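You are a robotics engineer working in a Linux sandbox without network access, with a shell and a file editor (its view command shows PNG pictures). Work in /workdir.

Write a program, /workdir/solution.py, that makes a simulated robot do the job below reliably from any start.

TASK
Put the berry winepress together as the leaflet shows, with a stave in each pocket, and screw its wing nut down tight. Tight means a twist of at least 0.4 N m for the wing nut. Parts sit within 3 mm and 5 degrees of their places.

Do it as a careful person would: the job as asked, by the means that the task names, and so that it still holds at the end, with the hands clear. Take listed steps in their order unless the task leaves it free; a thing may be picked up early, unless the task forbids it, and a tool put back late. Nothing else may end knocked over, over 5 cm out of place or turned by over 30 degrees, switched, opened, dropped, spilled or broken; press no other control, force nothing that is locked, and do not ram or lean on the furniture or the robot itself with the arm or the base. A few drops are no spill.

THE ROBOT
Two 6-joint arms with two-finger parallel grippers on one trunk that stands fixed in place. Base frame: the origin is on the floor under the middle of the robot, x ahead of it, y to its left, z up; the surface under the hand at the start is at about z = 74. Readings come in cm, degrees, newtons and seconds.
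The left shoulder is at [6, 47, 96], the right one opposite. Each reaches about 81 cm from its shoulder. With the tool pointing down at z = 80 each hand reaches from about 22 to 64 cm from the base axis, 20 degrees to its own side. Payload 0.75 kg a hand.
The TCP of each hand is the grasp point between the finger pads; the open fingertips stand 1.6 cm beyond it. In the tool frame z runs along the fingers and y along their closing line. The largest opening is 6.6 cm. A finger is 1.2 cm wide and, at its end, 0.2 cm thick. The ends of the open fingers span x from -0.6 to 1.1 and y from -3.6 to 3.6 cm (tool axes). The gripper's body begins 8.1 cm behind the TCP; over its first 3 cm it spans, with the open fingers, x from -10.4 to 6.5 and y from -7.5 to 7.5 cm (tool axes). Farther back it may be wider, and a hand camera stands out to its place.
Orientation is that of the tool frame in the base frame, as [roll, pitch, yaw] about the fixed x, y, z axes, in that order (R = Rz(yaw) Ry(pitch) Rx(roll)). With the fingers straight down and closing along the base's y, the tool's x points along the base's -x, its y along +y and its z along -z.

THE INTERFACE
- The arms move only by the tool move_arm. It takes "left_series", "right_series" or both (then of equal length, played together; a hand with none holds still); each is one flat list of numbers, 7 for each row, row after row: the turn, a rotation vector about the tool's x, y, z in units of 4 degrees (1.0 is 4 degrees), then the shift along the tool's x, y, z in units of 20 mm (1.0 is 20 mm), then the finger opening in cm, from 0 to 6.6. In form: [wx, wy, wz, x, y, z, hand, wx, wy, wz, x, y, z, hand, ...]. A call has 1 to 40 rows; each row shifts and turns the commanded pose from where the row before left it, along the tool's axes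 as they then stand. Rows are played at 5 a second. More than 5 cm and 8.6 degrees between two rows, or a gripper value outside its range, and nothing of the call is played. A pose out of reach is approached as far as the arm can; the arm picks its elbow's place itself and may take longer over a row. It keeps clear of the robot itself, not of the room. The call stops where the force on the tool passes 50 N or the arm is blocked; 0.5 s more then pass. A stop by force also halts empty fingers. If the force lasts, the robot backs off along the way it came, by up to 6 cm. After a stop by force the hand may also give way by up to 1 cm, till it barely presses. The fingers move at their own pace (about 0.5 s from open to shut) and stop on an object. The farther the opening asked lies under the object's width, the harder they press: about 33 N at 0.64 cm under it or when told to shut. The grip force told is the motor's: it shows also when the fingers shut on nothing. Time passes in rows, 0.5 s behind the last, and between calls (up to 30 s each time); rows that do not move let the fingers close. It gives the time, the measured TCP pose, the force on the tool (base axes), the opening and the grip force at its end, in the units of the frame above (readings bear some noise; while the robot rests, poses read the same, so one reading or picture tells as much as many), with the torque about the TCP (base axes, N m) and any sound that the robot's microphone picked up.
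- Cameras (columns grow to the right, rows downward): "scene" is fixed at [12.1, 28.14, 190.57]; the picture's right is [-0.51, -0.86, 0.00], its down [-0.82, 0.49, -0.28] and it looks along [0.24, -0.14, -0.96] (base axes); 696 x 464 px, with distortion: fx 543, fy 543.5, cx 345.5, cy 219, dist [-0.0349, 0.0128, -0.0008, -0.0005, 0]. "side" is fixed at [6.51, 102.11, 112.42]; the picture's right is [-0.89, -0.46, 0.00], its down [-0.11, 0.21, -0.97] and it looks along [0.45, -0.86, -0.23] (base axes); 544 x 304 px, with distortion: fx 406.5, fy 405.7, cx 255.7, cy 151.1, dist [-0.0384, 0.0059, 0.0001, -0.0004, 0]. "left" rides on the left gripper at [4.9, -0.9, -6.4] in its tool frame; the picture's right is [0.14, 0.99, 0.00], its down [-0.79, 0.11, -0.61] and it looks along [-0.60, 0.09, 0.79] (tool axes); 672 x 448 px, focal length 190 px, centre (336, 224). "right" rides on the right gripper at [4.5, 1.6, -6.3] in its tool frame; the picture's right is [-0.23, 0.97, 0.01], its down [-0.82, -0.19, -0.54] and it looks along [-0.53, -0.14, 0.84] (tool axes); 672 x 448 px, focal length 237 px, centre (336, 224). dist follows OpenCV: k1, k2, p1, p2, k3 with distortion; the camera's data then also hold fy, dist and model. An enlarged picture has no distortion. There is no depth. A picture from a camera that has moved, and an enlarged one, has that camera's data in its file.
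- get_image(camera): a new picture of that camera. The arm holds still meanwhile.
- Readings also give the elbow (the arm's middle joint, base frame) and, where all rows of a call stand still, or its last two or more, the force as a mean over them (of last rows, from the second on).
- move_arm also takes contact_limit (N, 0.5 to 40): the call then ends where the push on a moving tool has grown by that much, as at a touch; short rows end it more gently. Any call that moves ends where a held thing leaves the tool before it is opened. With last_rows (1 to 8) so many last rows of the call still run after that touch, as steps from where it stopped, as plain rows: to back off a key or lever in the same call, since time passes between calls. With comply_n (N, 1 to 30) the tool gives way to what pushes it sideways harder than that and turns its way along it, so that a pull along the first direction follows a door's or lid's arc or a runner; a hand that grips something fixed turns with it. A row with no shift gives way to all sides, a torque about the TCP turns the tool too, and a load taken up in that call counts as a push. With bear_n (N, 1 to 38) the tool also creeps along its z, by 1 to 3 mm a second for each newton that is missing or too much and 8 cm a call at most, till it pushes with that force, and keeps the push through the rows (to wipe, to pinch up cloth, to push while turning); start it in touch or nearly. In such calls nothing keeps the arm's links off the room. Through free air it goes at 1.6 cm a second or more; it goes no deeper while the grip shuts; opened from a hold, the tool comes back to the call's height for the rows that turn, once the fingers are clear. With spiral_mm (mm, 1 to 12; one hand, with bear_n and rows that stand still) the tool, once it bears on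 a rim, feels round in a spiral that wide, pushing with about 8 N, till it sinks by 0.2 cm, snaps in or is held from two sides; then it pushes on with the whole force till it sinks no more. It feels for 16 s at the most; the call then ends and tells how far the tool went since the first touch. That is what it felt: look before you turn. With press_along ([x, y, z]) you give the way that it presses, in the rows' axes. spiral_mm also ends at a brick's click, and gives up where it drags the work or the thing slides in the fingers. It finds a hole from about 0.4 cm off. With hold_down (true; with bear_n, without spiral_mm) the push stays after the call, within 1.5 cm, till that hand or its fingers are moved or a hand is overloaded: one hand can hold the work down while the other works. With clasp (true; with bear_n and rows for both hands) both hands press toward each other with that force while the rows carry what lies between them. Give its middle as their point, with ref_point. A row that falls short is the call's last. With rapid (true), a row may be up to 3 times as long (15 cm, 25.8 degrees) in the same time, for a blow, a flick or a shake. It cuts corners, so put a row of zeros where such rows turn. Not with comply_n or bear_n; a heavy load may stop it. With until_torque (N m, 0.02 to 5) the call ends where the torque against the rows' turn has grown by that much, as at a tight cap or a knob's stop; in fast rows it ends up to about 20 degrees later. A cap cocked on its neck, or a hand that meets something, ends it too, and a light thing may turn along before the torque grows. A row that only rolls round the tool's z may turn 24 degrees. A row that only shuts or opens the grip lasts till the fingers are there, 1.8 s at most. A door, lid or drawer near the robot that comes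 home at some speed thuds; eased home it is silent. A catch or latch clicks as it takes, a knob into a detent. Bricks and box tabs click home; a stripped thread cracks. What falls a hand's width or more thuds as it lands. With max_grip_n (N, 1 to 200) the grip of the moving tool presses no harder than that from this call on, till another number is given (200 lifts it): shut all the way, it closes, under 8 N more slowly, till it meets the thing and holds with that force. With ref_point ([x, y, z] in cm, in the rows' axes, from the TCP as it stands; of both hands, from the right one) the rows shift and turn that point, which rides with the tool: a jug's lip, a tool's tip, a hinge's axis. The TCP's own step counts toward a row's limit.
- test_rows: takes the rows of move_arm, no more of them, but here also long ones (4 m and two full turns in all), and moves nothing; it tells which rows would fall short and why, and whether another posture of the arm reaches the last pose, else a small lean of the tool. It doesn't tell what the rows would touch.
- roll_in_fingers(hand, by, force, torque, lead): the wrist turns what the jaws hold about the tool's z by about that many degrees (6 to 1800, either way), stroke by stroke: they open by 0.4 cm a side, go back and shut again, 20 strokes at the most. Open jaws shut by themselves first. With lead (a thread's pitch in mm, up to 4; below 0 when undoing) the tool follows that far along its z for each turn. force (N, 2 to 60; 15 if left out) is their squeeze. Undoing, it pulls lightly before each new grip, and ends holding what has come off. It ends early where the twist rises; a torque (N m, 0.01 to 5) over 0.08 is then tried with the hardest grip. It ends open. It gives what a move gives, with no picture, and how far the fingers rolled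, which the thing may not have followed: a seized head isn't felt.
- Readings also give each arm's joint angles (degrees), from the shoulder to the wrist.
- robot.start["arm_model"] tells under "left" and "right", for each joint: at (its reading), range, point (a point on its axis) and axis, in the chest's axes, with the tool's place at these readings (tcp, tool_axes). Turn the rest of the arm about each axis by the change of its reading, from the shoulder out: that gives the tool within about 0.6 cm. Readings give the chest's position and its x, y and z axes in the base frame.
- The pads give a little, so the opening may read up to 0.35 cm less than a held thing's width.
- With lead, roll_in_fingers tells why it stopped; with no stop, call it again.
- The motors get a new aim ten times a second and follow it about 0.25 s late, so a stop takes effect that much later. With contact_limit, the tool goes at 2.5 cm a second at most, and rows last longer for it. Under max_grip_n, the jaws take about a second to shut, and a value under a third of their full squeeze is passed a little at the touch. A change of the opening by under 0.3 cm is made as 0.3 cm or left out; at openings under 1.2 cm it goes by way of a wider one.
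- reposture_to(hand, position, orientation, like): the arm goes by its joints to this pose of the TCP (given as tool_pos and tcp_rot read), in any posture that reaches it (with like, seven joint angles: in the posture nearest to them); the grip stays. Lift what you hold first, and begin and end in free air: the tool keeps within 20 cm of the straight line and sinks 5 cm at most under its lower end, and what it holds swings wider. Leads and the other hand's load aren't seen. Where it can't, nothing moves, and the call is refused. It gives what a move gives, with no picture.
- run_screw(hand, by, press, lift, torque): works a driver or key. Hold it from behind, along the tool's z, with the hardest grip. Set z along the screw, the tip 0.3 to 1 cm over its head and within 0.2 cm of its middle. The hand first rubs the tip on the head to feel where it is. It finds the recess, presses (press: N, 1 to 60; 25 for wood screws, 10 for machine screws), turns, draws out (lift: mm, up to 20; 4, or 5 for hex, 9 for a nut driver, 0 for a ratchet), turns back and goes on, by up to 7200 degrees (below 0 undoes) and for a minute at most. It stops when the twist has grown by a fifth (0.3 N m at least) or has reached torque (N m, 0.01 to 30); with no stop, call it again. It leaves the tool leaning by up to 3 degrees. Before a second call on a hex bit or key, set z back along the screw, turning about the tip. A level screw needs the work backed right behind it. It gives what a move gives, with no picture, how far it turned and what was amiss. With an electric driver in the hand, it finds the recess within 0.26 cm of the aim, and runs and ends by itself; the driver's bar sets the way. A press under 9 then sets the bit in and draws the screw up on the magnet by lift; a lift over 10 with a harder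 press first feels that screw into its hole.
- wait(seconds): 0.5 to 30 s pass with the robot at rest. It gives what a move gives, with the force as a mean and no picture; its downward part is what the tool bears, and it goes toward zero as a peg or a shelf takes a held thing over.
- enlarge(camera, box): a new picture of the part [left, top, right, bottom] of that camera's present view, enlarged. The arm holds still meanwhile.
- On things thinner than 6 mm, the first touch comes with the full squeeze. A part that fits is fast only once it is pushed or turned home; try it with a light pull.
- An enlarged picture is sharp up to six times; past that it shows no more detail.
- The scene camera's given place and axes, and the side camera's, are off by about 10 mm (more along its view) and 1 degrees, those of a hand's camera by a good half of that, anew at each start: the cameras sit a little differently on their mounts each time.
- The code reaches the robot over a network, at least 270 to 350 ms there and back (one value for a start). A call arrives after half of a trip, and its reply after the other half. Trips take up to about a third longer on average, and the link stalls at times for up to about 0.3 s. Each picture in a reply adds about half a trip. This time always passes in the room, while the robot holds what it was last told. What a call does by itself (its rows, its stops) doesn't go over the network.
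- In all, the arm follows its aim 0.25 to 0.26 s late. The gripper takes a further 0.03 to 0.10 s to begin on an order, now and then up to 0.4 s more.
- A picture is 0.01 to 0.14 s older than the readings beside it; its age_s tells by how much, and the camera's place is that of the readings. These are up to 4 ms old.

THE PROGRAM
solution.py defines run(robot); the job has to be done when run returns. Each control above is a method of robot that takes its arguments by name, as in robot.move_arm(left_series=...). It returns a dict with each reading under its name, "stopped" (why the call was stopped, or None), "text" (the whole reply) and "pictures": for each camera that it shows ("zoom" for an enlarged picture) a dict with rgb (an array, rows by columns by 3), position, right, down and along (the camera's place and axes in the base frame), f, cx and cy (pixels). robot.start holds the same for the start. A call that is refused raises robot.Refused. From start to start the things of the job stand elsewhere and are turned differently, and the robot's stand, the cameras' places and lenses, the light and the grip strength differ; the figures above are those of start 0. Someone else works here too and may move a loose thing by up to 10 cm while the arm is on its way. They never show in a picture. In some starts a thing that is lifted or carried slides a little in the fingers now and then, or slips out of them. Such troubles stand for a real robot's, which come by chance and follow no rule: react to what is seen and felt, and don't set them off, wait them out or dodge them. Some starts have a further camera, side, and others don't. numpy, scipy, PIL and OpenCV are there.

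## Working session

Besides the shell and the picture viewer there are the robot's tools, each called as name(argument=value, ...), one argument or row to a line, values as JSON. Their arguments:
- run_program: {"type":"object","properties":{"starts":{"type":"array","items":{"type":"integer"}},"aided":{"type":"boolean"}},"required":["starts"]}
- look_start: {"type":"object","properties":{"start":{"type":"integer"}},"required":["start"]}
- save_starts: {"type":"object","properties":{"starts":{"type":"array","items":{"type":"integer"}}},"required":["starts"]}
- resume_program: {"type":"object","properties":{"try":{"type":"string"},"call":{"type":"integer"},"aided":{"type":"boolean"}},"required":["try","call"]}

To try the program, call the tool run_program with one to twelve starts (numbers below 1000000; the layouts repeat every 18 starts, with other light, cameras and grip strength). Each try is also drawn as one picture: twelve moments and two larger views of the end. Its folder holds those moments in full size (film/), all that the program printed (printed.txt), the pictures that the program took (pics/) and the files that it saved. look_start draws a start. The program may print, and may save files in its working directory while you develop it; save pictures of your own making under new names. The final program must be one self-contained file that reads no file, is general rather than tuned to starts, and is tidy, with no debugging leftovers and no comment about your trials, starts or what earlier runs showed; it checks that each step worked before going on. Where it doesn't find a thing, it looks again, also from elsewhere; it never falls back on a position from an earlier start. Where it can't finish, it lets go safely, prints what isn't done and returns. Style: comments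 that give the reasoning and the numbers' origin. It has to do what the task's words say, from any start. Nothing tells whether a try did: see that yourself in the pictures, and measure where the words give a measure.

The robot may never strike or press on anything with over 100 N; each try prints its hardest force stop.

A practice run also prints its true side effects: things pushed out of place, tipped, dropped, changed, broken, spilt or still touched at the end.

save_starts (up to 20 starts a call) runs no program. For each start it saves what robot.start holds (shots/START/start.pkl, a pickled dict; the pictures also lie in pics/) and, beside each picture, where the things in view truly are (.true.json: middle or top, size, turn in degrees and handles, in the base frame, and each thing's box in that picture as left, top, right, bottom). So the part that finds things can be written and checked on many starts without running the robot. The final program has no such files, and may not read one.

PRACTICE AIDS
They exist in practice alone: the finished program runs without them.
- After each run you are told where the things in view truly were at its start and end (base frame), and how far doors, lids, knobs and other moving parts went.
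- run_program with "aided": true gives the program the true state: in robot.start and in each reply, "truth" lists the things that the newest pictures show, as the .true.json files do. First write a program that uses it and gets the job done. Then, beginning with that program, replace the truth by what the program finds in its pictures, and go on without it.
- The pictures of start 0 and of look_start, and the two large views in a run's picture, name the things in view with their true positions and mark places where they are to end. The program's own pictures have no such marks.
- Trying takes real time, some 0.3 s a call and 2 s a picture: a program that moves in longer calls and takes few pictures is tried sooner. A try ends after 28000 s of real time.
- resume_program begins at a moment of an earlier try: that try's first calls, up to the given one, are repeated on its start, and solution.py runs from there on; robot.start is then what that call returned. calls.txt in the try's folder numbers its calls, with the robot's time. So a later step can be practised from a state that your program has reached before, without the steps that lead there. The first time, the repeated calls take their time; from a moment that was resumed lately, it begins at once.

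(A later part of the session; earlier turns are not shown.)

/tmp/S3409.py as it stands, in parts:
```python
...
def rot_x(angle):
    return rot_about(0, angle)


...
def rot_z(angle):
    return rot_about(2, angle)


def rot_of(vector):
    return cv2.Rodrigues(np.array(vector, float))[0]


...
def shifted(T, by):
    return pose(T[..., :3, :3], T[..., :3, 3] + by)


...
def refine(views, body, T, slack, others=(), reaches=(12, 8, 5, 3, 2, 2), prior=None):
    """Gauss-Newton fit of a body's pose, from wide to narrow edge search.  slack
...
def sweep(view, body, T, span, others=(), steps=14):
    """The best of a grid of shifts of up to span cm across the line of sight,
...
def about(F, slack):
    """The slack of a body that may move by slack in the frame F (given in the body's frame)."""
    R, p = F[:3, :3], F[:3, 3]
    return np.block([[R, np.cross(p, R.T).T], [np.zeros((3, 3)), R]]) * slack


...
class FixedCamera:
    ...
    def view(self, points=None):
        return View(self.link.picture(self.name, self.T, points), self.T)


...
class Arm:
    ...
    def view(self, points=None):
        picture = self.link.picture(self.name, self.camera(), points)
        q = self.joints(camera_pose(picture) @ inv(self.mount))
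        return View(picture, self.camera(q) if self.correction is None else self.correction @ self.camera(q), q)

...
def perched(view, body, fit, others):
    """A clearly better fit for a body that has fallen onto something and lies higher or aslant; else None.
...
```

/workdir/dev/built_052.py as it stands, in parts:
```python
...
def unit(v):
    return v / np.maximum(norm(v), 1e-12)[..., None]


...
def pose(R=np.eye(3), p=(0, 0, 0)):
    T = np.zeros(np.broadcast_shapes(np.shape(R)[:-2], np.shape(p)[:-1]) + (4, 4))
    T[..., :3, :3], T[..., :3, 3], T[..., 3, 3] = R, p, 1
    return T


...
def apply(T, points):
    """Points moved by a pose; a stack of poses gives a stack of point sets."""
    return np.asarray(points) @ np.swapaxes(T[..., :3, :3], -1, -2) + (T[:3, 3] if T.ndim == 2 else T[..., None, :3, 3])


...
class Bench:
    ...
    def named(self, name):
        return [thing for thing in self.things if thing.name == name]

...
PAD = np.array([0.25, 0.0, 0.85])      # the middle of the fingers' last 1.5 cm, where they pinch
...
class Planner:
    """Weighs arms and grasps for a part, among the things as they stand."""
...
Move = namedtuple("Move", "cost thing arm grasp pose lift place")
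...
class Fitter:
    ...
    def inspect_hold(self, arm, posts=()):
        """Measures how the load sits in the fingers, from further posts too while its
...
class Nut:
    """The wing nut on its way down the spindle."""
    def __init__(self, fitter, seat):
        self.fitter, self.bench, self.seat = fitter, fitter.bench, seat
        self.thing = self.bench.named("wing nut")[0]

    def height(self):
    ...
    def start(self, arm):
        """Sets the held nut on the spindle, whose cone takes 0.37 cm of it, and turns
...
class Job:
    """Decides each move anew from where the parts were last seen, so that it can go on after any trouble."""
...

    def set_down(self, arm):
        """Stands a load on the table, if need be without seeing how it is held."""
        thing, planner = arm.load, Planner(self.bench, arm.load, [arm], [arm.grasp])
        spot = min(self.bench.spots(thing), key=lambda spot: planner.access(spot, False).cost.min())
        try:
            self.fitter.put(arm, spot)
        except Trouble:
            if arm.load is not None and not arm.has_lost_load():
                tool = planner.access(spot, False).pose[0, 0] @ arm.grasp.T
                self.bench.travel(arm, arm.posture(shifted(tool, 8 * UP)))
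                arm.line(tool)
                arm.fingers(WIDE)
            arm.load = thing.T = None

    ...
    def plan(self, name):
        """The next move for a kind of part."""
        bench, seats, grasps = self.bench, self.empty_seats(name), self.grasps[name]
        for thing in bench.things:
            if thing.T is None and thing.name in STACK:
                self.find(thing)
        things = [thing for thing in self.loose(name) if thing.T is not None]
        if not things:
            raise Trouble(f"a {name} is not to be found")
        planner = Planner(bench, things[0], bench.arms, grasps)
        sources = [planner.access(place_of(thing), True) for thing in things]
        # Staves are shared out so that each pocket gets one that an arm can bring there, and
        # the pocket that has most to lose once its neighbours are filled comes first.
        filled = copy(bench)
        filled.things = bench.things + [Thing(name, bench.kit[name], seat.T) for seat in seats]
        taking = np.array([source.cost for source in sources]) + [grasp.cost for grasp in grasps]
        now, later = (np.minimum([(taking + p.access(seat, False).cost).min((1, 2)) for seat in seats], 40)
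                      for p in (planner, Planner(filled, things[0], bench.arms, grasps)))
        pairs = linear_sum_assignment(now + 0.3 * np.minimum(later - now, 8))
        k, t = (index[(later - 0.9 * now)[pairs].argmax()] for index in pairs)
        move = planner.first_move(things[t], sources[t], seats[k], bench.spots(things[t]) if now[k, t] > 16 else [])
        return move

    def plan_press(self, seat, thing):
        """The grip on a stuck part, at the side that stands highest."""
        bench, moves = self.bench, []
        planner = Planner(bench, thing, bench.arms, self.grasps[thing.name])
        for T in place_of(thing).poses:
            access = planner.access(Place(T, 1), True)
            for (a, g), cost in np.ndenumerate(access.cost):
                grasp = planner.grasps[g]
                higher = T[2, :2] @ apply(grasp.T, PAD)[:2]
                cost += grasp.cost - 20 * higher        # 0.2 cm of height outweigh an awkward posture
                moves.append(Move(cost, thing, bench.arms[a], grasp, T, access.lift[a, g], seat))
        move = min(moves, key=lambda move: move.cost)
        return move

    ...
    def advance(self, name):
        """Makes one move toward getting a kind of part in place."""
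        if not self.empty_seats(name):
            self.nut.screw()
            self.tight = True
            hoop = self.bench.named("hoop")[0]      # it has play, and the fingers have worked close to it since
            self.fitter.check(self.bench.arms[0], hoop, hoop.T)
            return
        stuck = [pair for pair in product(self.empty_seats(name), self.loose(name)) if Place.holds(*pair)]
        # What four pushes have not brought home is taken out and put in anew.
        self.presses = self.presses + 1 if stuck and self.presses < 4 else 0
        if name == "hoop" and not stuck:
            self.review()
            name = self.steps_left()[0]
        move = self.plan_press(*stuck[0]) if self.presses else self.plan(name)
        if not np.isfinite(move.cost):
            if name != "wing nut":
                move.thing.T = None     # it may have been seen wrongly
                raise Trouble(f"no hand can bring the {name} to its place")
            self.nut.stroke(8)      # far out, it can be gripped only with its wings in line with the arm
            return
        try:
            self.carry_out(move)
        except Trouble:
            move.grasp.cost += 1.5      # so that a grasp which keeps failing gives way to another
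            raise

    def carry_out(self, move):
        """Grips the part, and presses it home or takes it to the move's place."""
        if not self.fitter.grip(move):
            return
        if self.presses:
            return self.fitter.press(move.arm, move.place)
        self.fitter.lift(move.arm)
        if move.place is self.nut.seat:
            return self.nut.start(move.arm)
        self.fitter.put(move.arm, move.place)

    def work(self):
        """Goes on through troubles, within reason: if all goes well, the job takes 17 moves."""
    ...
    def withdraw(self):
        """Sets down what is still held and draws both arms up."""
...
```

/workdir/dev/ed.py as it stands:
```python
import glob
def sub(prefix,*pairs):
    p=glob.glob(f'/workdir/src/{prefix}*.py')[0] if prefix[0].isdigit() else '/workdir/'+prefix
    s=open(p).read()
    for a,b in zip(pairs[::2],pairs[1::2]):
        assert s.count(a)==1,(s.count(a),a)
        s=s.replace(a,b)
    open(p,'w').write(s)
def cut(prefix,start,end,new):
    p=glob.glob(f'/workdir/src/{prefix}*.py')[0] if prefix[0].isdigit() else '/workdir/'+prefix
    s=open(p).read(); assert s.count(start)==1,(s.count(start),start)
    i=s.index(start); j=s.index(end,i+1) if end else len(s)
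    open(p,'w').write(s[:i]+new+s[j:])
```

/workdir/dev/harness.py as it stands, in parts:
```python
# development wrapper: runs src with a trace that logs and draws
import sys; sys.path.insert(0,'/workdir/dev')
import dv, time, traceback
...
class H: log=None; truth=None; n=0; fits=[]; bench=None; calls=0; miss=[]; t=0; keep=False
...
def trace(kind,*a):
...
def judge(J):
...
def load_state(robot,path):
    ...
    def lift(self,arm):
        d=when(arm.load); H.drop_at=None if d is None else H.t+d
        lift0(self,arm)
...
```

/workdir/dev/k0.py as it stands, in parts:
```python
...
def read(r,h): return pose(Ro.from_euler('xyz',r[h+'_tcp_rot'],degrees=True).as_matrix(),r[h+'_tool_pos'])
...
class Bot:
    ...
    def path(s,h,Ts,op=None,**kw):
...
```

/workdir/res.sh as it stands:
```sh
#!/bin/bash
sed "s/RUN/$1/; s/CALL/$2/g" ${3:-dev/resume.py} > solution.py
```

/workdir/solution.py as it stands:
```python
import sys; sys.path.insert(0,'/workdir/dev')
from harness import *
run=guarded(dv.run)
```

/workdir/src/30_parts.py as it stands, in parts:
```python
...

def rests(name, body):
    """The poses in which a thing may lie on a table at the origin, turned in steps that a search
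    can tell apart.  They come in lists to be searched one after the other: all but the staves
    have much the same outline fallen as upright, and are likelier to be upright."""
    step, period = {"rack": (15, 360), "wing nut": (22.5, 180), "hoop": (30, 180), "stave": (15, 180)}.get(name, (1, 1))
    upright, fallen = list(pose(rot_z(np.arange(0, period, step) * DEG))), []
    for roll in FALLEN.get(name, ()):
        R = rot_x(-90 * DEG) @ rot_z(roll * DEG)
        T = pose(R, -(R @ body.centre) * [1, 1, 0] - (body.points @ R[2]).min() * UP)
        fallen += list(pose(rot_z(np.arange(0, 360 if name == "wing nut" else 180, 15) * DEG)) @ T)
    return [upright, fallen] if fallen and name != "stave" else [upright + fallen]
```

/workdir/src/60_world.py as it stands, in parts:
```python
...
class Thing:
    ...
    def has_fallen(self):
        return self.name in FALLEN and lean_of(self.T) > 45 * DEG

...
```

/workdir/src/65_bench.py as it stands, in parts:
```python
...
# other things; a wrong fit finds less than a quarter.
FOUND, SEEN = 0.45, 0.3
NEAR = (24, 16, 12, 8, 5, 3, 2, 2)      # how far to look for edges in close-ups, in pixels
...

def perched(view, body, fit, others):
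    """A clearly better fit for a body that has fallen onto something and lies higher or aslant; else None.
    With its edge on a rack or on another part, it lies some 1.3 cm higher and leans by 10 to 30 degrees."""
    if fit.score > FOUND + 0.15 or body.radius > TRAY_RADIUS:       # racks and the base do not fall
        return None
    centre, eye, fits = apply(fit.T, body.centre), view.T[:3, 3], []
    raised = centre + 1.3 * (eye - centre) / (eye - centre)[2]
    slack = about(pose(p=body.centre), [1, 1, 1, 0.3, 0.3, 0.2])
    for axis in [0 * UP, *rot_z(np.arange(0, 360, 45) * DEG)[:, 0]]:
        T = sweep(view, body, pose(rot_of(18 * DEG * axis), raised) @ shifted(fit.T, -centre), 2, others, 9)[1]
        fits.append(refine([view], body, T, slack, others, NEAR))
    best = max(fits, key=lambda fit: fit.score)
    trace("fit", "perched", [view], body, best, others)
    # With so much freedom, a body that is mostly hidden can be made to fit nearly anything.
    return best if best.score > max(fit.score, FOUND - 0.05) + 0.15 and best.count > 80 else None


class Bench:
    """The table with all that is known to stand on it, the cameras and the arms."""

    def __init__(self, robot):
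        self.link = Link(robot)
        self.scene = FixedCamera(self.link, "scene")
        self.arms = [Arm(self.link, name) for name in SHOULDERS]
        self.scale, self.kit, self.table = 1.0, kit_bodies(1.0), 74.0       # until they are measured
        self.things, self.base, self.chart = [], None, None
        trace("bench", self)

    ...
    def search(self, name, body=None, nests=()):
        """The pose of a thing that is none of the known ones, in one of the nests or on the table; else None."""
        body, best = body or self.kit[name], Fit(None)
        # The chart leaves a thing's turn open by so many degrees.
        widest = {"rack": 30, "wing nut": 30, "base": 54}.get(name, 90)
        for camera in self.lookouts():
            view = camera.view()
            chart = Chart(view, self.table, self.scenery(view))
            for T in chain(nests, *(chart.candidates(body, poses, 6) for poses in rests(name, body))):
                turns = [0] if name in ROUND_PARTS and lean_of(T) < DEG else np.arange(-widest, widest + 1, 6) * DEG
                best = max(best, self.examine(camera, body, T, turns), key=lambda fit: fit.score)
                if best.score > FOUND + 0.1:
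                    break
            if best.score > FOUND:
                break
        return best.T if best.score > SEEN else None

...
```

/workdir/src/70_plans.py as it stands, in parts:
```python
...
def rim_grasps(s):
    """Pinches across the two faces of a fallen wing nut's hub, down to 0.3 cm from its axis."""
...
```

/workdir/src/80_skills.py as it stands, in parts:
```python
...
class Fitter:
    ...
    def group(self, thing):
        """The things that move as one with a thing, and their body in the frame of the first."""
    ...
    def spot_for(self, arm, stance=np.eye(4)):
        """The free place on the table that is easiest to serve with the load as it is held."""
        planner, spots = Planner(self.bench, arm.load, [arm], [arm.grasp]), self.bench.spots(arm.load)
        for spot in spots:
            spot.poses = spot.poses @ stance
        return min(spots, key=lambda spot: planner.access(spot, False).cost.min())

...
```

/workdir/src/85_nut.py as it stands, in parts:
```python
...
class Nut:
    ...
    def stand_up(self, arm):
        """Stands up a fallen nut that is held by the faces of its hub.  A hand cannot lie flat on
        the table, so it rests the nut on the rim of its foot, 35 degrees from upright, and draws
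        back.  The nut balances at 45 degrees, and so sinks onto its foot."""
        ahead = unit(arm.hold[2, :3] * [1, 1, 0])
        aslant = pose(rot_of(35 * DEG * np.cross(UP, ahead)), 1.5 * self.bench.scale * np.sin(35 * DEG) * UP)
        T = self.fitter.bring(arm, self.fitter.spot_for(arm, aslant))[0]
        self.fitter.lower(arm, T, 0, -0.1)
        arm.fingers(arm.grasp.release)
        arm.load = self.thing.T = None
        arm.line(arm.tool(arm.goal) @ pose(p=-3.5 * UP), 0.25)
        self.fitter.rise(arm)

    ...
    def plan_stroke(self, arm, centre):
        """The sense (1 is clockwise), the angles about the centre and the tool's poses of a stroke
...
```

```bash
cd /workdir && cat > /tmp/e.py <<'EOF'
import sys; sys.path.insert(0,'/workdir/dev')
from ed import *
sub('85','''        ahead = unit(arm.hold[2, :3] * [1, 1, 0])
''','''        self.fitter.inspect_hold(arm)
        ahead = unit(arm.hold[2, :3] * [1, 1, 0])
''')
cut('90','''    def set_down(self, arm):''','''        try:''','''    def set_down(self, arm):
        """Stands a load on the table, if need be without seeing how it is held.
        What cannot be stood up as it is held goes back to where it lay."""
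        thing, spot = arm.load, self.fitter.spot_for(arm)
        access = Planner(self.bench, thing, [arm], [arm.grasp]).access(spot, False)
        tool = (access.pose[0, 0] if np.isfinite(access.cost[0, 0]) else thing.T) @ arm.grasp.T
''')
sub('90','''    def plan_press(self, seat, thing):
        """The grip on a stuck part, at the side that stands highest."""
        bench, moves = self.bench, []
        planner = Planner(bench, thing, bench.arms, self.grasps[thing.name])
''','''    def plan_grip(self, seat, thing, grasps):
        """The grip on a stuck or fallen part, at the side that stands highest."""
        bench, moves = self.bench, []
        planner = Planner(bench, thing, bench.arms, grasps)
''','''                grasp = planner.grasps[g]
                higher = T[2, :2] @ apply(grasp.T, PAD)[:2]
                cost += grasp.cost - 20 * higher        # 0.2 cm of height outweigh an awkward posture
                moves.append(Move(cost, thing, bench.arms[a], grasp, T, access.lift[a, g], seat))
''','''                higher = T[2, :2] @ apply(grasps[g].T, PAD)[:2]
                cost += grasps[g].cost - 20 * higher        # 0.2 cm of height outweigh an awkward posture
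                moves.append(Move(cost, thing, bench.arms[a], grasps[g], T, access.lift[a, g], seat))
''','self.plan_press(*stuck[0])','self.plan_grip(*stuck[0], self.grasps[name])',
'''        planner = Planner(bench, things[0], bench.arms, grasps)
''','''        if name == "wing nut" and things[0].has_fallen():
            return self.plan_grip(seats[0], things[0], self.nut.rim_grasps)
        planner = Planner(bench, things[0], bench.arms, grasps)
''','''            return self.nut.start(move.arm)
''','''            return self.nut.stand_up(move.arm) if move.thing.has_fallen() else self.nut.start(move.arm)
''')
sub('85','''        self.thing = self.bench.named("wing nut")[0]
''','''        self.thing, self.rim_grasps = self.bench.named("wing nut")[0], rim_grasps(self.bench.scale)
''')
EOF
python /tmp/e.py; cat > dev/resume.py <<'EOF'
import sys; sys.path.insert(0,'/workdir/dev')
from harness import *
@guarded
def run(robot):
    load_state(robot,'/workdir/runs/RUN/states/CALL.pkl'); J=Job(H.bench); J.work(); J.withdraw(); judge(J)
EOF
./res.sh 053_start107 601
```

```text
(no output)
```

resume_program(
  try="053_start107",
  call=601,
  aided=true,
)

```text
start 107: the program ran to its end; ended at 1993 s after 343 calls; force stops 0; side effects: none; picture: runs/054_start107/film.png
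truly, at the start (base frame, cm): stave middle [48.6, 34.7, 78.6], turned 74.0 degrees; stave middle [47.5, 31.0, 78.6], turned 74.0 degrees; stave middle [46.5, 27.2, 78.6], turned 74.0 degrees; stave middle [45.4, 23.4, 78.6], turned 74.0 degrees; stave middle [44.3, 19.6, 78.6], turned -105.0 degrees; stave middle [47.6, -17.7, 78.6], turned 47.0 degrees; stave middle [44.7, -20.4, 78.6], turned 43.0 degrees; stave middle [41.9, -23.1, 78.6], turned -135.0 degrees; stave middle [39.0, -25.8, 78.6], turned 43.0 degrees; stave middle [36.2, -28.5, 78.6], turned 43.0 degrees; drain disc middle [58.3, 50.0, 74.8], turned -104.0 degrees; pressing plate middle [65.8, -31.9, 75.6], turned 177.0 degrees; spacer block middle [32.3, -7.7, 75.2], turned 97.0 degrees; thrust collar middle [42.2, -44.2, 74.5], turned 63.0 degrees; hoop middle [58.9, 28.3, 75.6], turned 98.0 degrees; wing nut middle [67.5, -13.6, 75.5], turned 69.0 degrees
truly, at the end (base frame, cm): stave middle [61.0, 4.9, 81.1], turned -46.0 degrees; stave middle [58.3, 6.4, 81.1], turned 170.0 degrees; stave middle [55.3, 6.0, 81.1], turned -154.0 degrees; stave middle [53.1, 3.9, 81.1], turned 61.0 degrees; stave middle [61.7, -0.8, 81.1], turned -118.0 degrees; stave middle [56.5, -3.2, 81.1], turned 170.0 degrees; stave middle [52.5, 0.9, 81.1], turned 97.0 degrees; stave middle [62.2, 2.3, 81.1], turned -82.0 degrees; stave middle [53.8, -1.8, 81.1], turned -47.0 degrees; stave middle [59.5, -2.8, 81.1], turned -154.0 degrees; drain disc middle [57.3, 1.5, 80.3], turned 167.0 degrees; pressing plate middle [57.3, 1.6, 82.9], turned -89.0 degrees; spacer block middle [57.4, 1.6, 85.9], turned 162.0 degrees; thrust collar middle [57.4, 1.7, 87.8], turned -9.0 degrees; hoop middle [57.5, 1.5, 85.6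], turned 79.0 degrees; wing nut middle [57.4, 1.6, 90.1], turned -24.0 degrees
A step did not work: the fingers missed the wing nut.
A step did not work: the fingers missed the wing nut.
A step did not work: the wing nut was no longer in its place.
```

```bash
cd /workdir && grep -vE "state saved|nut 0\.[012]|push|torque|anchor|settle" runs/054_start107/trace.txt | head -40 | cut -c1-150
```

```text
[615]   fit 15 examine wing nut 0.55 154 [ 65.76 -12.97  75.42] yaw 50.0 lean 90.0 sd [0.27 1.17 0.23]
[615]   fit 16 perched wing nut 0.75 156 [ 65.76 -12.69  76.6 ] yaw 25.0 lean 92.8 sd [0.26 0.83 0.12]
[615] PRESS wing nut -11.0 right (0, 12, 0, 2.4, 0) [  9.18 -12.39 -11.16]
[621]   fit 18 take wing nut 0.31 163 [ 65.51 -13.06  76.59] yaw 26.2 lean 92.8 sd [0.07 0.11 0.05]
[621]   fit 19 perched wing nut 0.37 164 [ 64.44 -13.77  77.14] yaw 31.8 lean 90.7 sd [0.3  0.36 0.05]
[621]   moved by [-0.41 -0.09 -0.13  0.01 -0.02 -0.  ]
[627]   gripped 0.0 2.38 [0.15 0.11 0.14]
[628] TROUBLE the fingers missed the wing nut
[631] PRESS wing nut -12.6 right (0, 24, 1, 2.4, 0) [  9.13 -12.64 -11.01]
[633]   fit 20 take wing nut 0.31 168 [ 65.9  -12.94  76.59] yaw 25.6 lean 92.8 sd [0.07 0.1  0.05]
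[633]   fit 21 perched wing nut 0.57 173 [ 65.6  -13.12  76.96] yaw 45.6 lean 89.5 sd [0.16 0.47 0.04]
[633]   moved by [ 0.11 -0.35 -0.12  0.06  0.03  0.36]
[633] PRESS wing nut -11.6 right (0, 33, 0, 2.4, 0) [  9.12 -12.88 -10.73]
[635]   fit 22 take wing nut 0.42 168 [ 65.12 -13.4   76.96] yaw 44.8 lean 89.5 sd [0.09 0.08 0.04]
[635]   fit 23 perched wing nut 0.34 170 [ 63.96 -14.22  77.77] yaw 33.5 lean 89.7 sd [0.21 0.27 0.04]
[635]   moved by [-0.53  0.07  0.08  0.    0.01 -0.  ]
[640]   gripped 0.0 2.38 [-0.08  0.03 -0.09]
[641] TROUBLE the fingers missed the wing nut
[644] PRESS wing nut -10.9 right (0, 41, 0, 2.4, 0) [  8.64 -13.29 -10.84]
[646]   fit 25 perched wing nut 0.37 177 [ 63.63 -14.5   77.96] yaw 38.5 lean 92.3 sd [0.23 0.23 0.04]
[646]   moved by [ 0.01  0.    0.01 -0.   -0.01  0.  ]
[657]   fit 38 examine wing nut 0.54 154 [ 65.75 -13.06  75.03] yaw 49.8 lean 90.0 sd [0.26 1.16 0.23]
[657]   fit 39 perched wing nut 0.69 164 [ 65.77 -12.7   76.29] yaw 27.6 lean 91.7 sd [0.26 0.88 0.14]
[657] TROUBLE the wing nut was no longer in its place
[659] PRESS wing nut -10.5 right (0, 24, 0, 2.4, 0) [  9.11 -12.52 -11.57]
[665]   fit 41 take wing nut 0.36 166 [ 65.51 -13.08  76.29] yaw 27.7 lean 91.7 sd [0.07 0.1  0.05]
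[665]   fit 42 perched wing nut 0.40 161 [ 63.96 -14.28  77.15] yaw 26.8 lean 93.5 sd [0.29 0.32 0.04]
[665]   moved by [-0.43 -0.08 -0.13  0.   -0.   -0.  ]
[673]   gripped 2.32 2.38 [ 0.08 -0.03  0.09]
[676]   fit 43 look wing nut 0.58 93 [ 65.38 -13.1   76.31] yaw 26.9 lean 91.1 sd [0.09 0.1  0.04]
[676]   slid [ 0.31  0.02  0.76 -0.43 -2.47  0.26] 0.58 [0.09 0.1  0.04]
[679]   fit 44 look wing nut 0.78 286 [ 45.93 -39.84  78.75] yaw 29.7 lean 34.7 sd [0.04 0.06 0.04]
[679]   slid [ 0.    0.02  0.02 -0.24 -0.32  0.23] 0.78 [0.04 0.06 0.04]
[679]   over place: lift 4.0 fall 0.00
[684]   fit 45 look wing nut 0.78 291 [ 45.98 -39.93  75.25] yaw 30.2 lean 35.1 sd [0.04 0.05 0.04]
[684]   slid [-0.01 -0.01 -0.   -0.01  0.19 -0.01] 0.78 [0.04 0.05 0.04]
[685]   down -0.02 [ 0.1   0.03 -0.02] [-8.5, 1.8, 5.2]
[687]   fit 46 look wing nut 0.79 284 [ 46.08 -39.89  74.8 ] yaw 30.1 lean 35.0 sd [0.04 0.06 0.04]
[687]   slid [ 0.02 -0.01 -0.01  0.02  0.06 -0.09] 0.79 [0.04 0.06 0.04]
[696]   fit 49 examine wing nut 0.89 192 [ 46.03 -40.06  73.4 ] yaw 27.0 lean 0.1 sd [0.24 0.3  0.91]
```

```bash
cd /workdir && python - <<'EOF'
import glob,re,collections,numpy as np
D=collections.defaultdict(list)
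for f in glob.glob('runs/0[345]*/trace.txt'):
    t=open(f).read()
    if 'calibrated' not in t: continue
    for m in re.finditer(r'examine (.*?) (\d\.\d\d) ',t.split('state saved')[0]): D[m.group(1)].append(float(m.group(2)))
for k,v in D.items(): v=np.sort(v); print(k,len(v),v[:9],np.median(v))
EOF
cat > /tmp/e.py <<'EOF'
import sys; sys.path.insert(0,'/workdir/dev')
from ed import *
cut('65','def perched(','''

class Bench''','''def perched(view, body, fit, others):
    """A clearly better fit for a body that has fallen onto something and lies higher or aslant; else None.
    With its edge on a rack or on another part, it lies some 1.3 cm higher and leans by 10 to 30 degrees."""
    if fit.score > SURE or body.radius > TRAY_RADIUS:       # racks and the base do not fall
        return None
    centre, eye, fits = apply(fit.T, body.centre), view.T[:3, 3], []
    slack = about(pose(p=body.centre), [1, 1, 1, 0.3, 0.3, 0.2])
    leans = [(1.3, rot_of(18 * DEG * axis)) for axis in rot_z(np.arange(0, 360, 45) * DEG)[:, 0]]
    for rise, R in [*product((-1.3, 0, 1.3), [np.eye(3)]), *leans]:
        T = pose(R, centre + rise * (eye - centre) / (eye - centre)[2]) @ shifted(fit.T, -centre)
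        fits.append(refine([view], body, sweep(view, body, T, 2, others, 9)[1], slack, others, NEAR))
    best = max(fits, key=lambda fit: fit.score)
    trace("fit", "perched", [view], body, best, others)
    # So much freedom betters any fit by 0.15, and makes a body that is mostly hidden fit nearly anything.
    best.score -= 0.15
    return best if best.score > max(fit.score, FOUND - 0.05) and best.count > 80 else None
''')
sub('65','FOUND, SEEN = 0.45, 0.3','SURE, FOUND, SEEN = 0.65, 0.45, 0.3','''                if best.score > FOUND + 0.1:
''','''                if best.score > SURE:
''')
cut('30','def rests(name, body):',None,'''def rests(name, body):
    """The poses in which a thing may lie on a table at the origin, turned in steps that a search
    can tell apart.  Only a close-up tells which side a small part lies on, so each side has a
    list of its own; a stave's sides differ enough to share one."""
    step, period = {"rack": (15, 360), "wing nut": (22.5, 180), "hoop": (30, 180), "stave": (15, 180)}.get(name, (1, 1))
    sides = [pose(rot_z(np.arange(0, period, step) * DEG))]
    for roll in FALLEN.get(name, ()):
        R = rot_x(-90 * DEG) @ rot_z(roll * DEG)
        T = pose(R, -(R @ body.centre) * [1, 1, 0] - (body.points @ R[2]).min() * UP)
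        sides.append(pose(rot_z(np.arange(0, 360 if name == "wing nut" else 180, 15) * DEG)) @ T)
    return [np.vstack(sides)] if name == "stave" else sides
''')
EOF
python /tmp/e.py
```

```text
base 40 [0.01 0.02 0.04 0.04 0.04 0.52 0.75 0.76 0.76] 0.83
? 145 [0.01 0.03 0.04 0.04 0.04 0.04 0.04 0.04 0.05] 0.46
hoop 35 [0.72 0.75 0.75 0.78 0.8  0.81 0.81 0.81 0.81] 0.86
pressing plate 35 [0.76 0.77 0.78 0.78 0.78 0.79 0.8  0.8  0.8 ] 0.84
drain disc 41 [0.04 0.05 0.06 0.08 0.09 0.1  0.65 0.71 0.72] 0.78
spacer block 35 [0.73 0.75 0.78 0.78 0.79 0.79 0.84 0.85 0.85] 0.89
wing nut 35 [0.73 0.75 0.76 0.77 0.78 0.78 0.8  0.81 0.83] 0.87
thrust collar 35 [0.71 0.75 0.8  0.82 0.83 0.85 0.85 0.85 0.86] 0.9
```

```bash
cd /workdir && ls && cat solution.py | head -40 && ls runs | tail -5 && wc -l src/*
```

```text
__pycache__
build.py
dev
dr.sh
mont.py
pics
res.sh
runs
shots
show.py
sm.sh
solution.py
src
start0
tr.sh
import sys; sys.path.insert(0,'/workdir/dev')
from harness import *
@guarded
def run(robot):
    load_state(robot,'/workdir/runs/053_start107/states/601.pkl'); J=Job(H.bench); J.work(); J.withdraw(); judge(J)
052_start105
052_start106
052_start107
053_start107
054_start107
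   120 src/10_geometry.py
   140 src/20_solids.py
   131 src/30_parts.py
   167 src/40_vision.py
    89 src/45_search.py
    68 src/50_kinematics.py
   215 src/55_arm.py
    55 src/60_world.py
   261 src/65_bench.py
   152 src/70_plans.py
   234 src/80_skills.py
   152 src/85_nut.py
   212 src/90_run.py
  1996 total
```

```bash
cd /workdir && cat src/10_geometry.py src/20_solids.py src/30_parts.py
```

```text
"""Puts the berry winepress together and screws its wing nut down tight.

The leaflet's order is: drain disc, ten staves, hoop, pressing plate, spacer
block, thrust collar, wing nut.

The parts leave 1 to 3 mm of room, while the arms' readings err by degrees and
their force readings by 15 N.  So the work is guided by sight:

1. Drawings of the parts are fitted to the edges in the pictures.
2. Views of the bolted base from many postures calibrate both arms.
3. Each part is looked at before it is gripped, in the fingers, and in its seat.
4. What has been moved or has dropped is searched anew, and what has stuck is
   pressed home.
"""

from collections import Counter, namedtuple
from copy import copy
from itertools import chain, product

import cv2
import numpy as np
from scipy.optimize import least_squares, linear_sum_assignment
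from scipy.spatial import ConvexHull
from scipy.spatial.transform import Rotation

# --------------------------------------------------------------------------
# Geometry.  Lengths are in cm, angles in radians, poses are 4 x 4 matrices.
# Most helpers take stacks of their arguments as well.
# --------------------------------------------------------------------------

DEG = np.pi / 180
UP = np.array([0.0, 0.0, 1.0])


def rot_about(axis, angle):
    i, j = (axis + 1) % 3, (axis + 2) % 3
    R = np.zeros(np.shape(angle) + (3, 3))
    R[..., axis, axis] = 1
    R[..., i, i] = R[..., j, j] = np.cos(angle)
    R[..., j, i], R[..., i, j] = np.sin(angle), -np.sin(angle)
    return R


def rot_x(angle):
    return rot_about(0, angle)


def rot_y(angle):
    return rot_about(1, angle)


def rot_z(angle):
    return rot_about(2, angle)


def rot_of(vector):
    return cv2.Rodrigues(np.array(vector, float))[0]


def turn_of(R):
    return Rotation.from_matrix(R[..., :3, :3]).as_rotvec()


def norm(v):
    return np.linalg.norm(v, axis=-1)


def unit(v):
    return v / np.maximum(norm(v), 1e-12)[..., None]


def wrap(a, period=2 * np.pi):
    return (a + period / 2) % period - period / 2


def bearing(v):
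    return np.arctan2(v[..., 1], v[..., 0])


def pose(R=np.eye(3), p=(0, 0, 0)):
    T = np.zeros(np.broadcast_shapes(np.shape(R)[:-2], np.shape(p)[:-1]) + (4, 4))
    T[..., :3, :3], T[..., :3, 3], T[..., 3, 3] = R, p, 1
    return T


def inv(T):
    return np.linalg.inv(T)


def apply(T, points):
    """Points moved by a pose; a stack of poses gives a stack of point sets."""
    return np.asarray(points) @ np.swapaxes(T[..., :3, :3], -1, -2) + (T[:3, 3] if T.ndim == 2 else T[..., None, :3, 3])


def shifted(T, by):
    return pose(T[..., :3, :3], T[..., :3, 3] + by)


def twist(x):
    """The pose for a shift x[:3] and a rotation vector x[3:6]."""
    return pose(rot_of(x[3:6]), x[:3])


def untwist(T):
    return np.concatenate([T[..., :3, 3], turn_of(T)], -1)


def between(A, B, step):
    """Poses on the straight way from A to B, step cm or 4 * step degrees apart at most."""
    x = untwist(inv(A) @ B)
    n = int(max(norm(x[:3]), norm(x[3:]) / (4 * DEG)) / step) + 1
    return np.array([A @ twist(x * k / n) for k in range(n + 1)])


def yaw_of(T):
    return np.arctan2(T[1, 0] - T[0, 1], T[0, 0] + T[1, 1])


def lean_of(T):
    return np.arccos(np.clip(T[..., 2, 2], -1, 1))
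# --------------------------------------------------------------------------
# Solids: enough of a ray caster to tell which edges of a part a camera sees,
# and which colours lie on their two sides.
# --------------------------------------------------------------------------

EDGE_STEP = 0.25    # cm between the points that stand for an edge


class Block:
    """A convex solid, given by its corners."""

    def __init__(self, corners, colour):
        self.corners, self.colour = np.array(corners, float), colour
        hull = ConvexHull(self.corners)
        faces = []
        for plane in hull.equations:
            if not any(plane[:3] @ other[:3] > 0.9999 for other in faces):
                faces.append(plane)
        self.planes = np.array(faces)
        on = np.abs(self.corners @ self.planes[:, :3].T + self.planes[:, 3]) < 1e-3
        shared = np.triu(on.astype(int) @ on.T, 1)      # an edge's ends share two faces
        lines = [line_points(self.corners[i], self.corners[j]) for i, j in np.argwhere(shared >= 2)]
        self.points, self.tangents = (np.vstack(x) for x in zip(*lines))

    def edges(self, eye):
        return self.points, self.tangents

    def cast(self, eye, rays):
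        """Distance (in ray lengths), normal and colour where each ray enters."""
        height = self.planes[:, :3] @ eye + self.planes[:, 3]
        slope = rays @ self.planes[:, :3].T
        t = -height / np.where(np.abs(slope) < 1e-12, 1e-12, slope)
        entries = np.where(slope < 0, t, -np.inf)
        enter = entries.max(1)
        hit = (enter > 0) & (enter < np.where(slope < 0, np.inf, t).min(1))
        return np.where(hit, enter, np.inf), self.planes[entries.argmax(1), :3], np.tile(self.colour, (len(t), 1))


class Turned:
    """A solid of revolution about z.  Its profile is a list of (radius, height,
    colour of the face that follows) that runs outward along the top and down
    the outside."""

    def __init__(self, profile):
        self.rz = np.array([p[:2] for p in profile], float)
        self.colours = np.array([p[2] for p in profile[:-1]], float)
        step = np.diff(self.rz, axis=0)
        self.normals = unit(np.c_[-step[:, 1], step[:, 0]])
        points, tangents = [], []
        for r, z in self.rz[:-1]:
            if r > 0:
                a = np.linspace(0, 2 * np.pi, int(np.clip(2 * np.pi * r / EDGE_STEP, 36, 120)), endpoint=False)
                points.append(np.c_[r * np.cos(a), r * np.sin(a), z + 0 * a])
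                tangents.append(np.c_[-np.sin(a), np.cos(a), 0 * a])
        self.points, self.tangents = np.vstack(points), np.vstack(tangents)

    def edges(self, eye):
        """The circles, and the two outlines of each outer wall as seen from the eye."""
        lines = [(self.points, self.tangents)]
        distance = norm(eye[:2])
        for (r, top), (_, foot), normal in zip(self.rz, self.rz[1:], self.normals):
            if normal[0] > 0.999 and distance > r:
                for side in (-1, 1):
                    x, y, _ = rot_z(bearing(eye) + side * np.arccos(r / distance)) @ [r, 0, 0]
                    lines.append(line_points(np.array([x, y, top]), np.array([x, y, foot])))
        return tuple(np.vstack(x) for x in zip(*lines))

    def cast(self, eye, rays):
        """Distance (in ray lengths), normal and colour where each ray enters."""
        # A face is the cone n_r * r + n_z * z = c; squared, that is a quadratic in t.
        n_r, n_z = self.normals.T
        rest = (self.normals * self.rz[:-1]).sum(1) - n_z * eye[2]
        rise = rays[:, 2:] * n_z
        a = (rays[:, :2] ** 2).sum(1)[:, None] * n_r ** 2 - rise ** 2
        b = (rays[:, :2] @ eye[:2])[:, None] * n_r ** 2 + rest * rise
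        square = b * b - a * ((eye[:2] @ eye[:2]) * n_r ** 2 - rest ** 2)
        root = np.sqrt(np.maximum(square, 0))
        t = np.stack([-b - root, -b + root]) / np.where(np.abs(a) < 1e-12, 1e-12, a)
        x, y, z = (eye[k] + t * rays[:, k:k + 1] for k in range(3))
        dr, dz = np.hypot(x, y) - self.rz[:-1, 0], z - self.rz[:-1, 1]
        along = dr * n_z - dz * n_r
        hit = (t > 0) & (np.abs(dr * n_r + dz * n_z) < 1e-4) & (along >= 0) & (along <= norm(np.diff(self.rz, axis=0)))
        t = np.where(hit, t, np.inf).min(0)
        face, t = t.argmin(1), t.min(1)
        outward = unit(eye[:2] + np.where(np.isfinite(t), t, 0)[:, None] * rays[:, :2])
        return t, np.c_[outward * n_r[face, None], n_z[face]], self.colours[face]


class Body:
    """A rigid thing made of solids."""

    def __init__(self, *solids):
        self.solids = solids
        self.points = np.vstack([s.points for s in solids])
        self.centre, self.radius = ball_around(self.points)
        self.balls = [ball_around(s.points) for s in solids]

    def edges(self, eye):
        return tuple(np.vstack(x) for x in zip(*(s.edges(eye) for s in self.solids)))


def line_points(a, b):
    n = max(int(norm(b - a) / EDGE_STEP + 0.37), 1)
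    return a + np.outer((np.arange(n) + 0.5) / n, b - a), np.tile(unit(b - a), (n, 1))


def skin(corners, spacing):
    """Points about spacing cm apart on the faces of a convex solid."""
    points = []
    for a, b, c in corners[ConvexHull(corners).simplices]:
        n = int(2 * max(norm(b - a), norm(c - a)) / spacing) + 1
        i, j = np.triu_indices(n + 1)
        points.append(a + np.outer(i / n, b - a) + np.outer(1 - j / n, c - a))
    points = np.vstack(points)
    points = points[np.argsort(-norm(points - corners.mean(0)))]        # of near ones, keep the outermost
    return np.vstack([corners, points[np.unique((points / spacing).round(), axis=0, return_index=True)[1]]])


def ball_around(points):
    centre = (points.min(0) + points.max(0)) / 2
    return centre, norm(points - centre).max() + EDGE_STEP


def cast(things, eye, rays):
    """Distance (in ray lengths) and colour of what rays meet among (body, pose)
    pairs.  The room is lit from above, so an upright face has about 60 % of a
    level one's brightness; a ray that meets nothing ends on the table."""
    nearest, colours = np.full(len(rays), np.inf), np.tile(np.array(GREEN, float), (len(rays), 1))
    for body, T in things:
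        origin, local = apply(inv(T), eye), rays @ T[:3, :3]
        directions = unit(local)
        for solid, (centre, radius) in zip(body.solids, body.balls):
            to = centre - origin
            near = np.flatnonzero(to @ to - (directions @ to) ** 2 < radius ** 2)
            if len(near):
                t, normal, colour = solid.cast(origin, local[near])
                first = t < nearest[near]
                nearest[near[first]] = t[first]
                colours[near[first]] = colour[first] * (0.6 + 0.4 * normal[first] @ T[2, :3])[:, None]
    return nearest, colours
# --------------------------------------------------------------------------
# The parts, measured in close-up pictures.  A kit's sizes all differ from
# these by one common factor, which is measured anew on its base.  Each part's
# origin is the middle of its underside.
# --------------------------------------------------------------------------

GREEN, RED, DARK_RED = (82, 102, 80), (135, 45, 52), (63, 18, 23)
PALE, BROWN, BRASS = (205, 157, 94), (133, 85, 54), (135, 99, 42)
GREY, STEEL, BLACK = (145, 140, 128), (185, 180, 175), (50, 49, 46)

TRAY_RADIUS, POCKET_RADIUS, POCKET_FLOOR, DECK, SPINDLE_TOP = 8.09, 5.0, 3.43, 5.62, 16.45
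STAVE_WIDTH, STAVE_THICKNESS, STAVE_LENGTH = 2.4, 0.9, 8.0
SLOT_PITCH, SLOT_FLOOR, RACK_TOP = 4.0, 0.8, 2.4

LOOSE_PARTS = ("hoop", "pressing plate", "drain disc", "spacer block", "wing nut", "thrust collar")     # by size
ROUND_PARTS = ("drain disc", "pressing plate", "spacer block", "thrust collar")
# The sides that a part may fall on, as its turn about its own axis.  The nut rolls until a wing touches.
FALLEN = {"stave": (0, 90), "spacer block": (0,), "thrust collar": (0,), "wing nut": (-15, 15)}


def box(xs, ys, zs):
    return np.array([(x, y, z) for x in xs for y in ys for z in zs], float)


def polygon(sides, apothem, z, turn=0.0):
    a = turn + (np.arange(sides) + 0.5) * 2 * np.pi / sides
    return np.c_[np.cos(a), np.sin(a), 0 * a] * apothem / np.cos(np.pi / sides) + z * UP


def bored(s, colour, *corners):
    """A turned part: its profile from the top of the bore round to the bore's foot."""
    shaded = tuple(0.6 * c for c in colour)
    colours = [colour] * (len(corners) - 1) + [shaded, shaded]
    return Turned([(s * r, s * z, c) for (r, z), c in zip(corners + corners[:1], colours)])


def base_body(s):
    def block(corners, colour, turn=0.0):
        return Block(s * np.array(corners) @ rot_z(turn).T, colour)

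    def turned(*profile):
        return Turned([(s * r, s * z, c) for r, z, c in profile])

    floor, lip, half = 3.86, DECK - 0.23, np.tan(18 * DEG)
    tray = turned((0, floor, DARK_RED), (7.57, floor, DARK_RED), (7.57, 4.6, RED), (7.96, 4.6, RED),
                  (TRAY_RADIUS, 4.47, RED), (TRAY_RADIUS, 3.45, RED), (0, 3.44, RED))
    spindle = turned((0, SPINDLE_TOP, GREY), (0.45, SPINDLE_TOP, GREY), (0.68, SPINDLE_TOP - 0.31, STEEL),
                     (0.68, 7.58, (180, 90, 100)), (0.68, DECK, RED))       # its smooth foot mirrors the deck
    deck = block(np.vstack([polygon(10, a, z, 18 * DEG) for a, z in ((4.33, DECK), (4.52, lip), (4.52, floor))]), RED)
    wall = [(r, side * r * half, z) for side in (-1, 1)
            for r, z in ((5.48, floor), (5.48, lip), (5.67, DECK), (6.0, DECK), (6.0, floor))]
    divider = [corner for r, z in ((4.03, floor), (4.03, lip), (4.42, DECK))
               for corner in ((r, 0, z), (5.655, (5.655 - r) * half, z), (5.655, (r - 5.655) * half, z))]
    solids = [tray, spindle, deck]
    for turn in np.arange(10) * 36 * DEG:
        solids += [block(wall, RED, turn + 18 * DEG), block(divider, RED, turn)]
    for turn in np.arange(3) * 120 * DEG:
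        leg = np.vstack([box((8.3, 9.1), (-0.89, 0.89), [0.41]), box((5.77, 6.57), (-0.89, 0.89), [3.44])])
        bolt = np.vstack([polygon(6, 0.53, z) for z in (0.41, 0.91)]) + [9.79, 0, 0]
        solids += [block(box((8.4, 10.58), (-1.29, 1.29), (0, 0.41)), RED, turn), block(leg, RED, turn),
                   block(bolt, GREY, turn)]
    return Body(*solids)


def stave_body(s):
    w, t = STAVE_WIDTH / 2, STAVE_THICKNESS / 2
    ends = box((0.15 - w, w - 0.15), (0.15 - t, t - 0.15), (0, STAVE_LENGTH))
    return Body(Block(s * np.vstack([ends, box((-w, w), (-t, t), (0.25, STAVE_LENGTH - 0.25))]), PALE))


def rack_body(s):
    return Body(Block(s * box((-10.4, 10.4), (-3, 3), (0, RACK_TOP)), BROWN))


def slot_poses(s):
    return pose(p=s * np.array([(k * SLOT_PITCH, 0, SLOT_FLOOR) for k in range(-2, 3)]))


def loaded_rack_body(s, slots):
    stave = stave_body(s).solids[0]
    return Body(*rack_body(s).solids, *(Block(apply(T, stave.corners), stave.colour) for T in slots))


def leaflet_body(s, share=1.0):
    """The folded card, or a lower share of it.  Its origin is the middle of its front edge."""
    profile = share * np.array([(0, 0), (15.5, 24.5), (21, 0)])
    return Body(Block([(s * x, s * y, s * z) for x, z in profile for y in (-21, 21)], (290, 280, 265)))


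def hoop_body(s):
    """A cap for the staves' tops, with its two lugs on the y axis."""
    side = (90, 108, 87)    # bright metal that mirrors the table
    ring = ((4.63, 1.6, GREY), (6.05, 1.6, GREY), (6.15, 1.5, side), (6.15, 0, side), (5.7, 0, side),
            (5.7, 1.3, side), (4.63, 1.3, side), (4.63, 1.6, side))
    lugs = [Block(s * box((-1.35, 1.35), (5.55 * e, 6.05 * e), (1.6, 3.6)), BLACK) for e in (-1, 1)]
    return Body(Turned([(s * r, s * z, c) for r, z, c in ring]), *lugs)


def nut_body(s):
    """The wing nut, with its wings on the x axis."""
    wing = ((1.3, 0.53), (1.3, 2.22), (3.4, 3.42), (4.2, 3.21), (4.2, 2.41), (3.77, 1.82))
    wings = [Block([(s * e * x, s * y, s * z) for x, z in wing for y in (-0.4, 0.4)], RED) for e in (-1, 1)]
    return Body(bored(s, RED, (0.75, 2.42), (1.29, 2.42), (1.5, 2.21), (1.5, 0), (0.75, 0)), *wings)


def kit_bodies(s):
    return {
        "base": base_body(s), "rack": rack_body(s), "stave": stave_body(s), "hoop": hoop_body(s),
        "wing nut": nut_body(s), "leaflet": leaflet_body(s),
        "spout": Body(Block(s * box((-11, -TRAY_RADIUS), (-0.4, 0.4), (2.6, 4.3)), GREY)),      # from the base's origin
        "drain disc": Body(bored(s, GREY, (0.76, 1.8), (1.3, 1.8), (1.3, 0.27), (4.19, 0.27), (4.19, 0), (0.76, 0))),
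        "pressing plate": Body(bored(s, PALE, (0.76, 3.6), (1.8, 3.6), (1.8, 1.4), (4.2, 1.4), (4.3, 1.3),
                                     (4.3, 0.15), (4.15, 0), (0.76, 0))),
        "spacer block": Body(bored(s, BROWN, (0.76, 2.4), (0.96, 2.6), (2.45, 2.6), (2.6, 2.45), (2.6, 0.15),
                                   (2.45, 0), (0.96, 0), (0.76, 0.2))),
        "thrust collar": Body(bored(s, BRASS, (0.76, 1.03), (0.93, 1.2), (1.5, 1.2), (1.6, 1.1), (1.6, 0.1),
                                    (1.5, 0), (0.93, 0), (0.76, 0.17))),
    }


def rests(name, body):
    """The poses in which a thing may lie on a table at the origin, turned in steps that a search
    can tell apart.  Only a close-up tells which side a small part lies on, so each side has a
    list of its own; a stave's sides differ enough to share one."""
    step, period = {"rack": (15, 360), "wing nut": (22.5, 180), "hoop": (30, 180), "stave": (15, 180)}.get(name, (1, 1))
    sides = [pose(rot_z(np.arange(0, period, step) * DEG))]
    for roll in FALLEN.get(name, ()):
        R = rot_x(-90 * DEG) @ rot_z(roll * DEG)
        T = pose(R, -(R @ body.centre) * [1, 1, 0] - (body.points @ R[2]).min() * UP)
        sides.append(pose(rot_z(np.arange(0, 360 if name == "wing nut" else 180, 15) * DEG)) @ T)
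    return [np.vstack(sides)] if name == "stave" else sides
```

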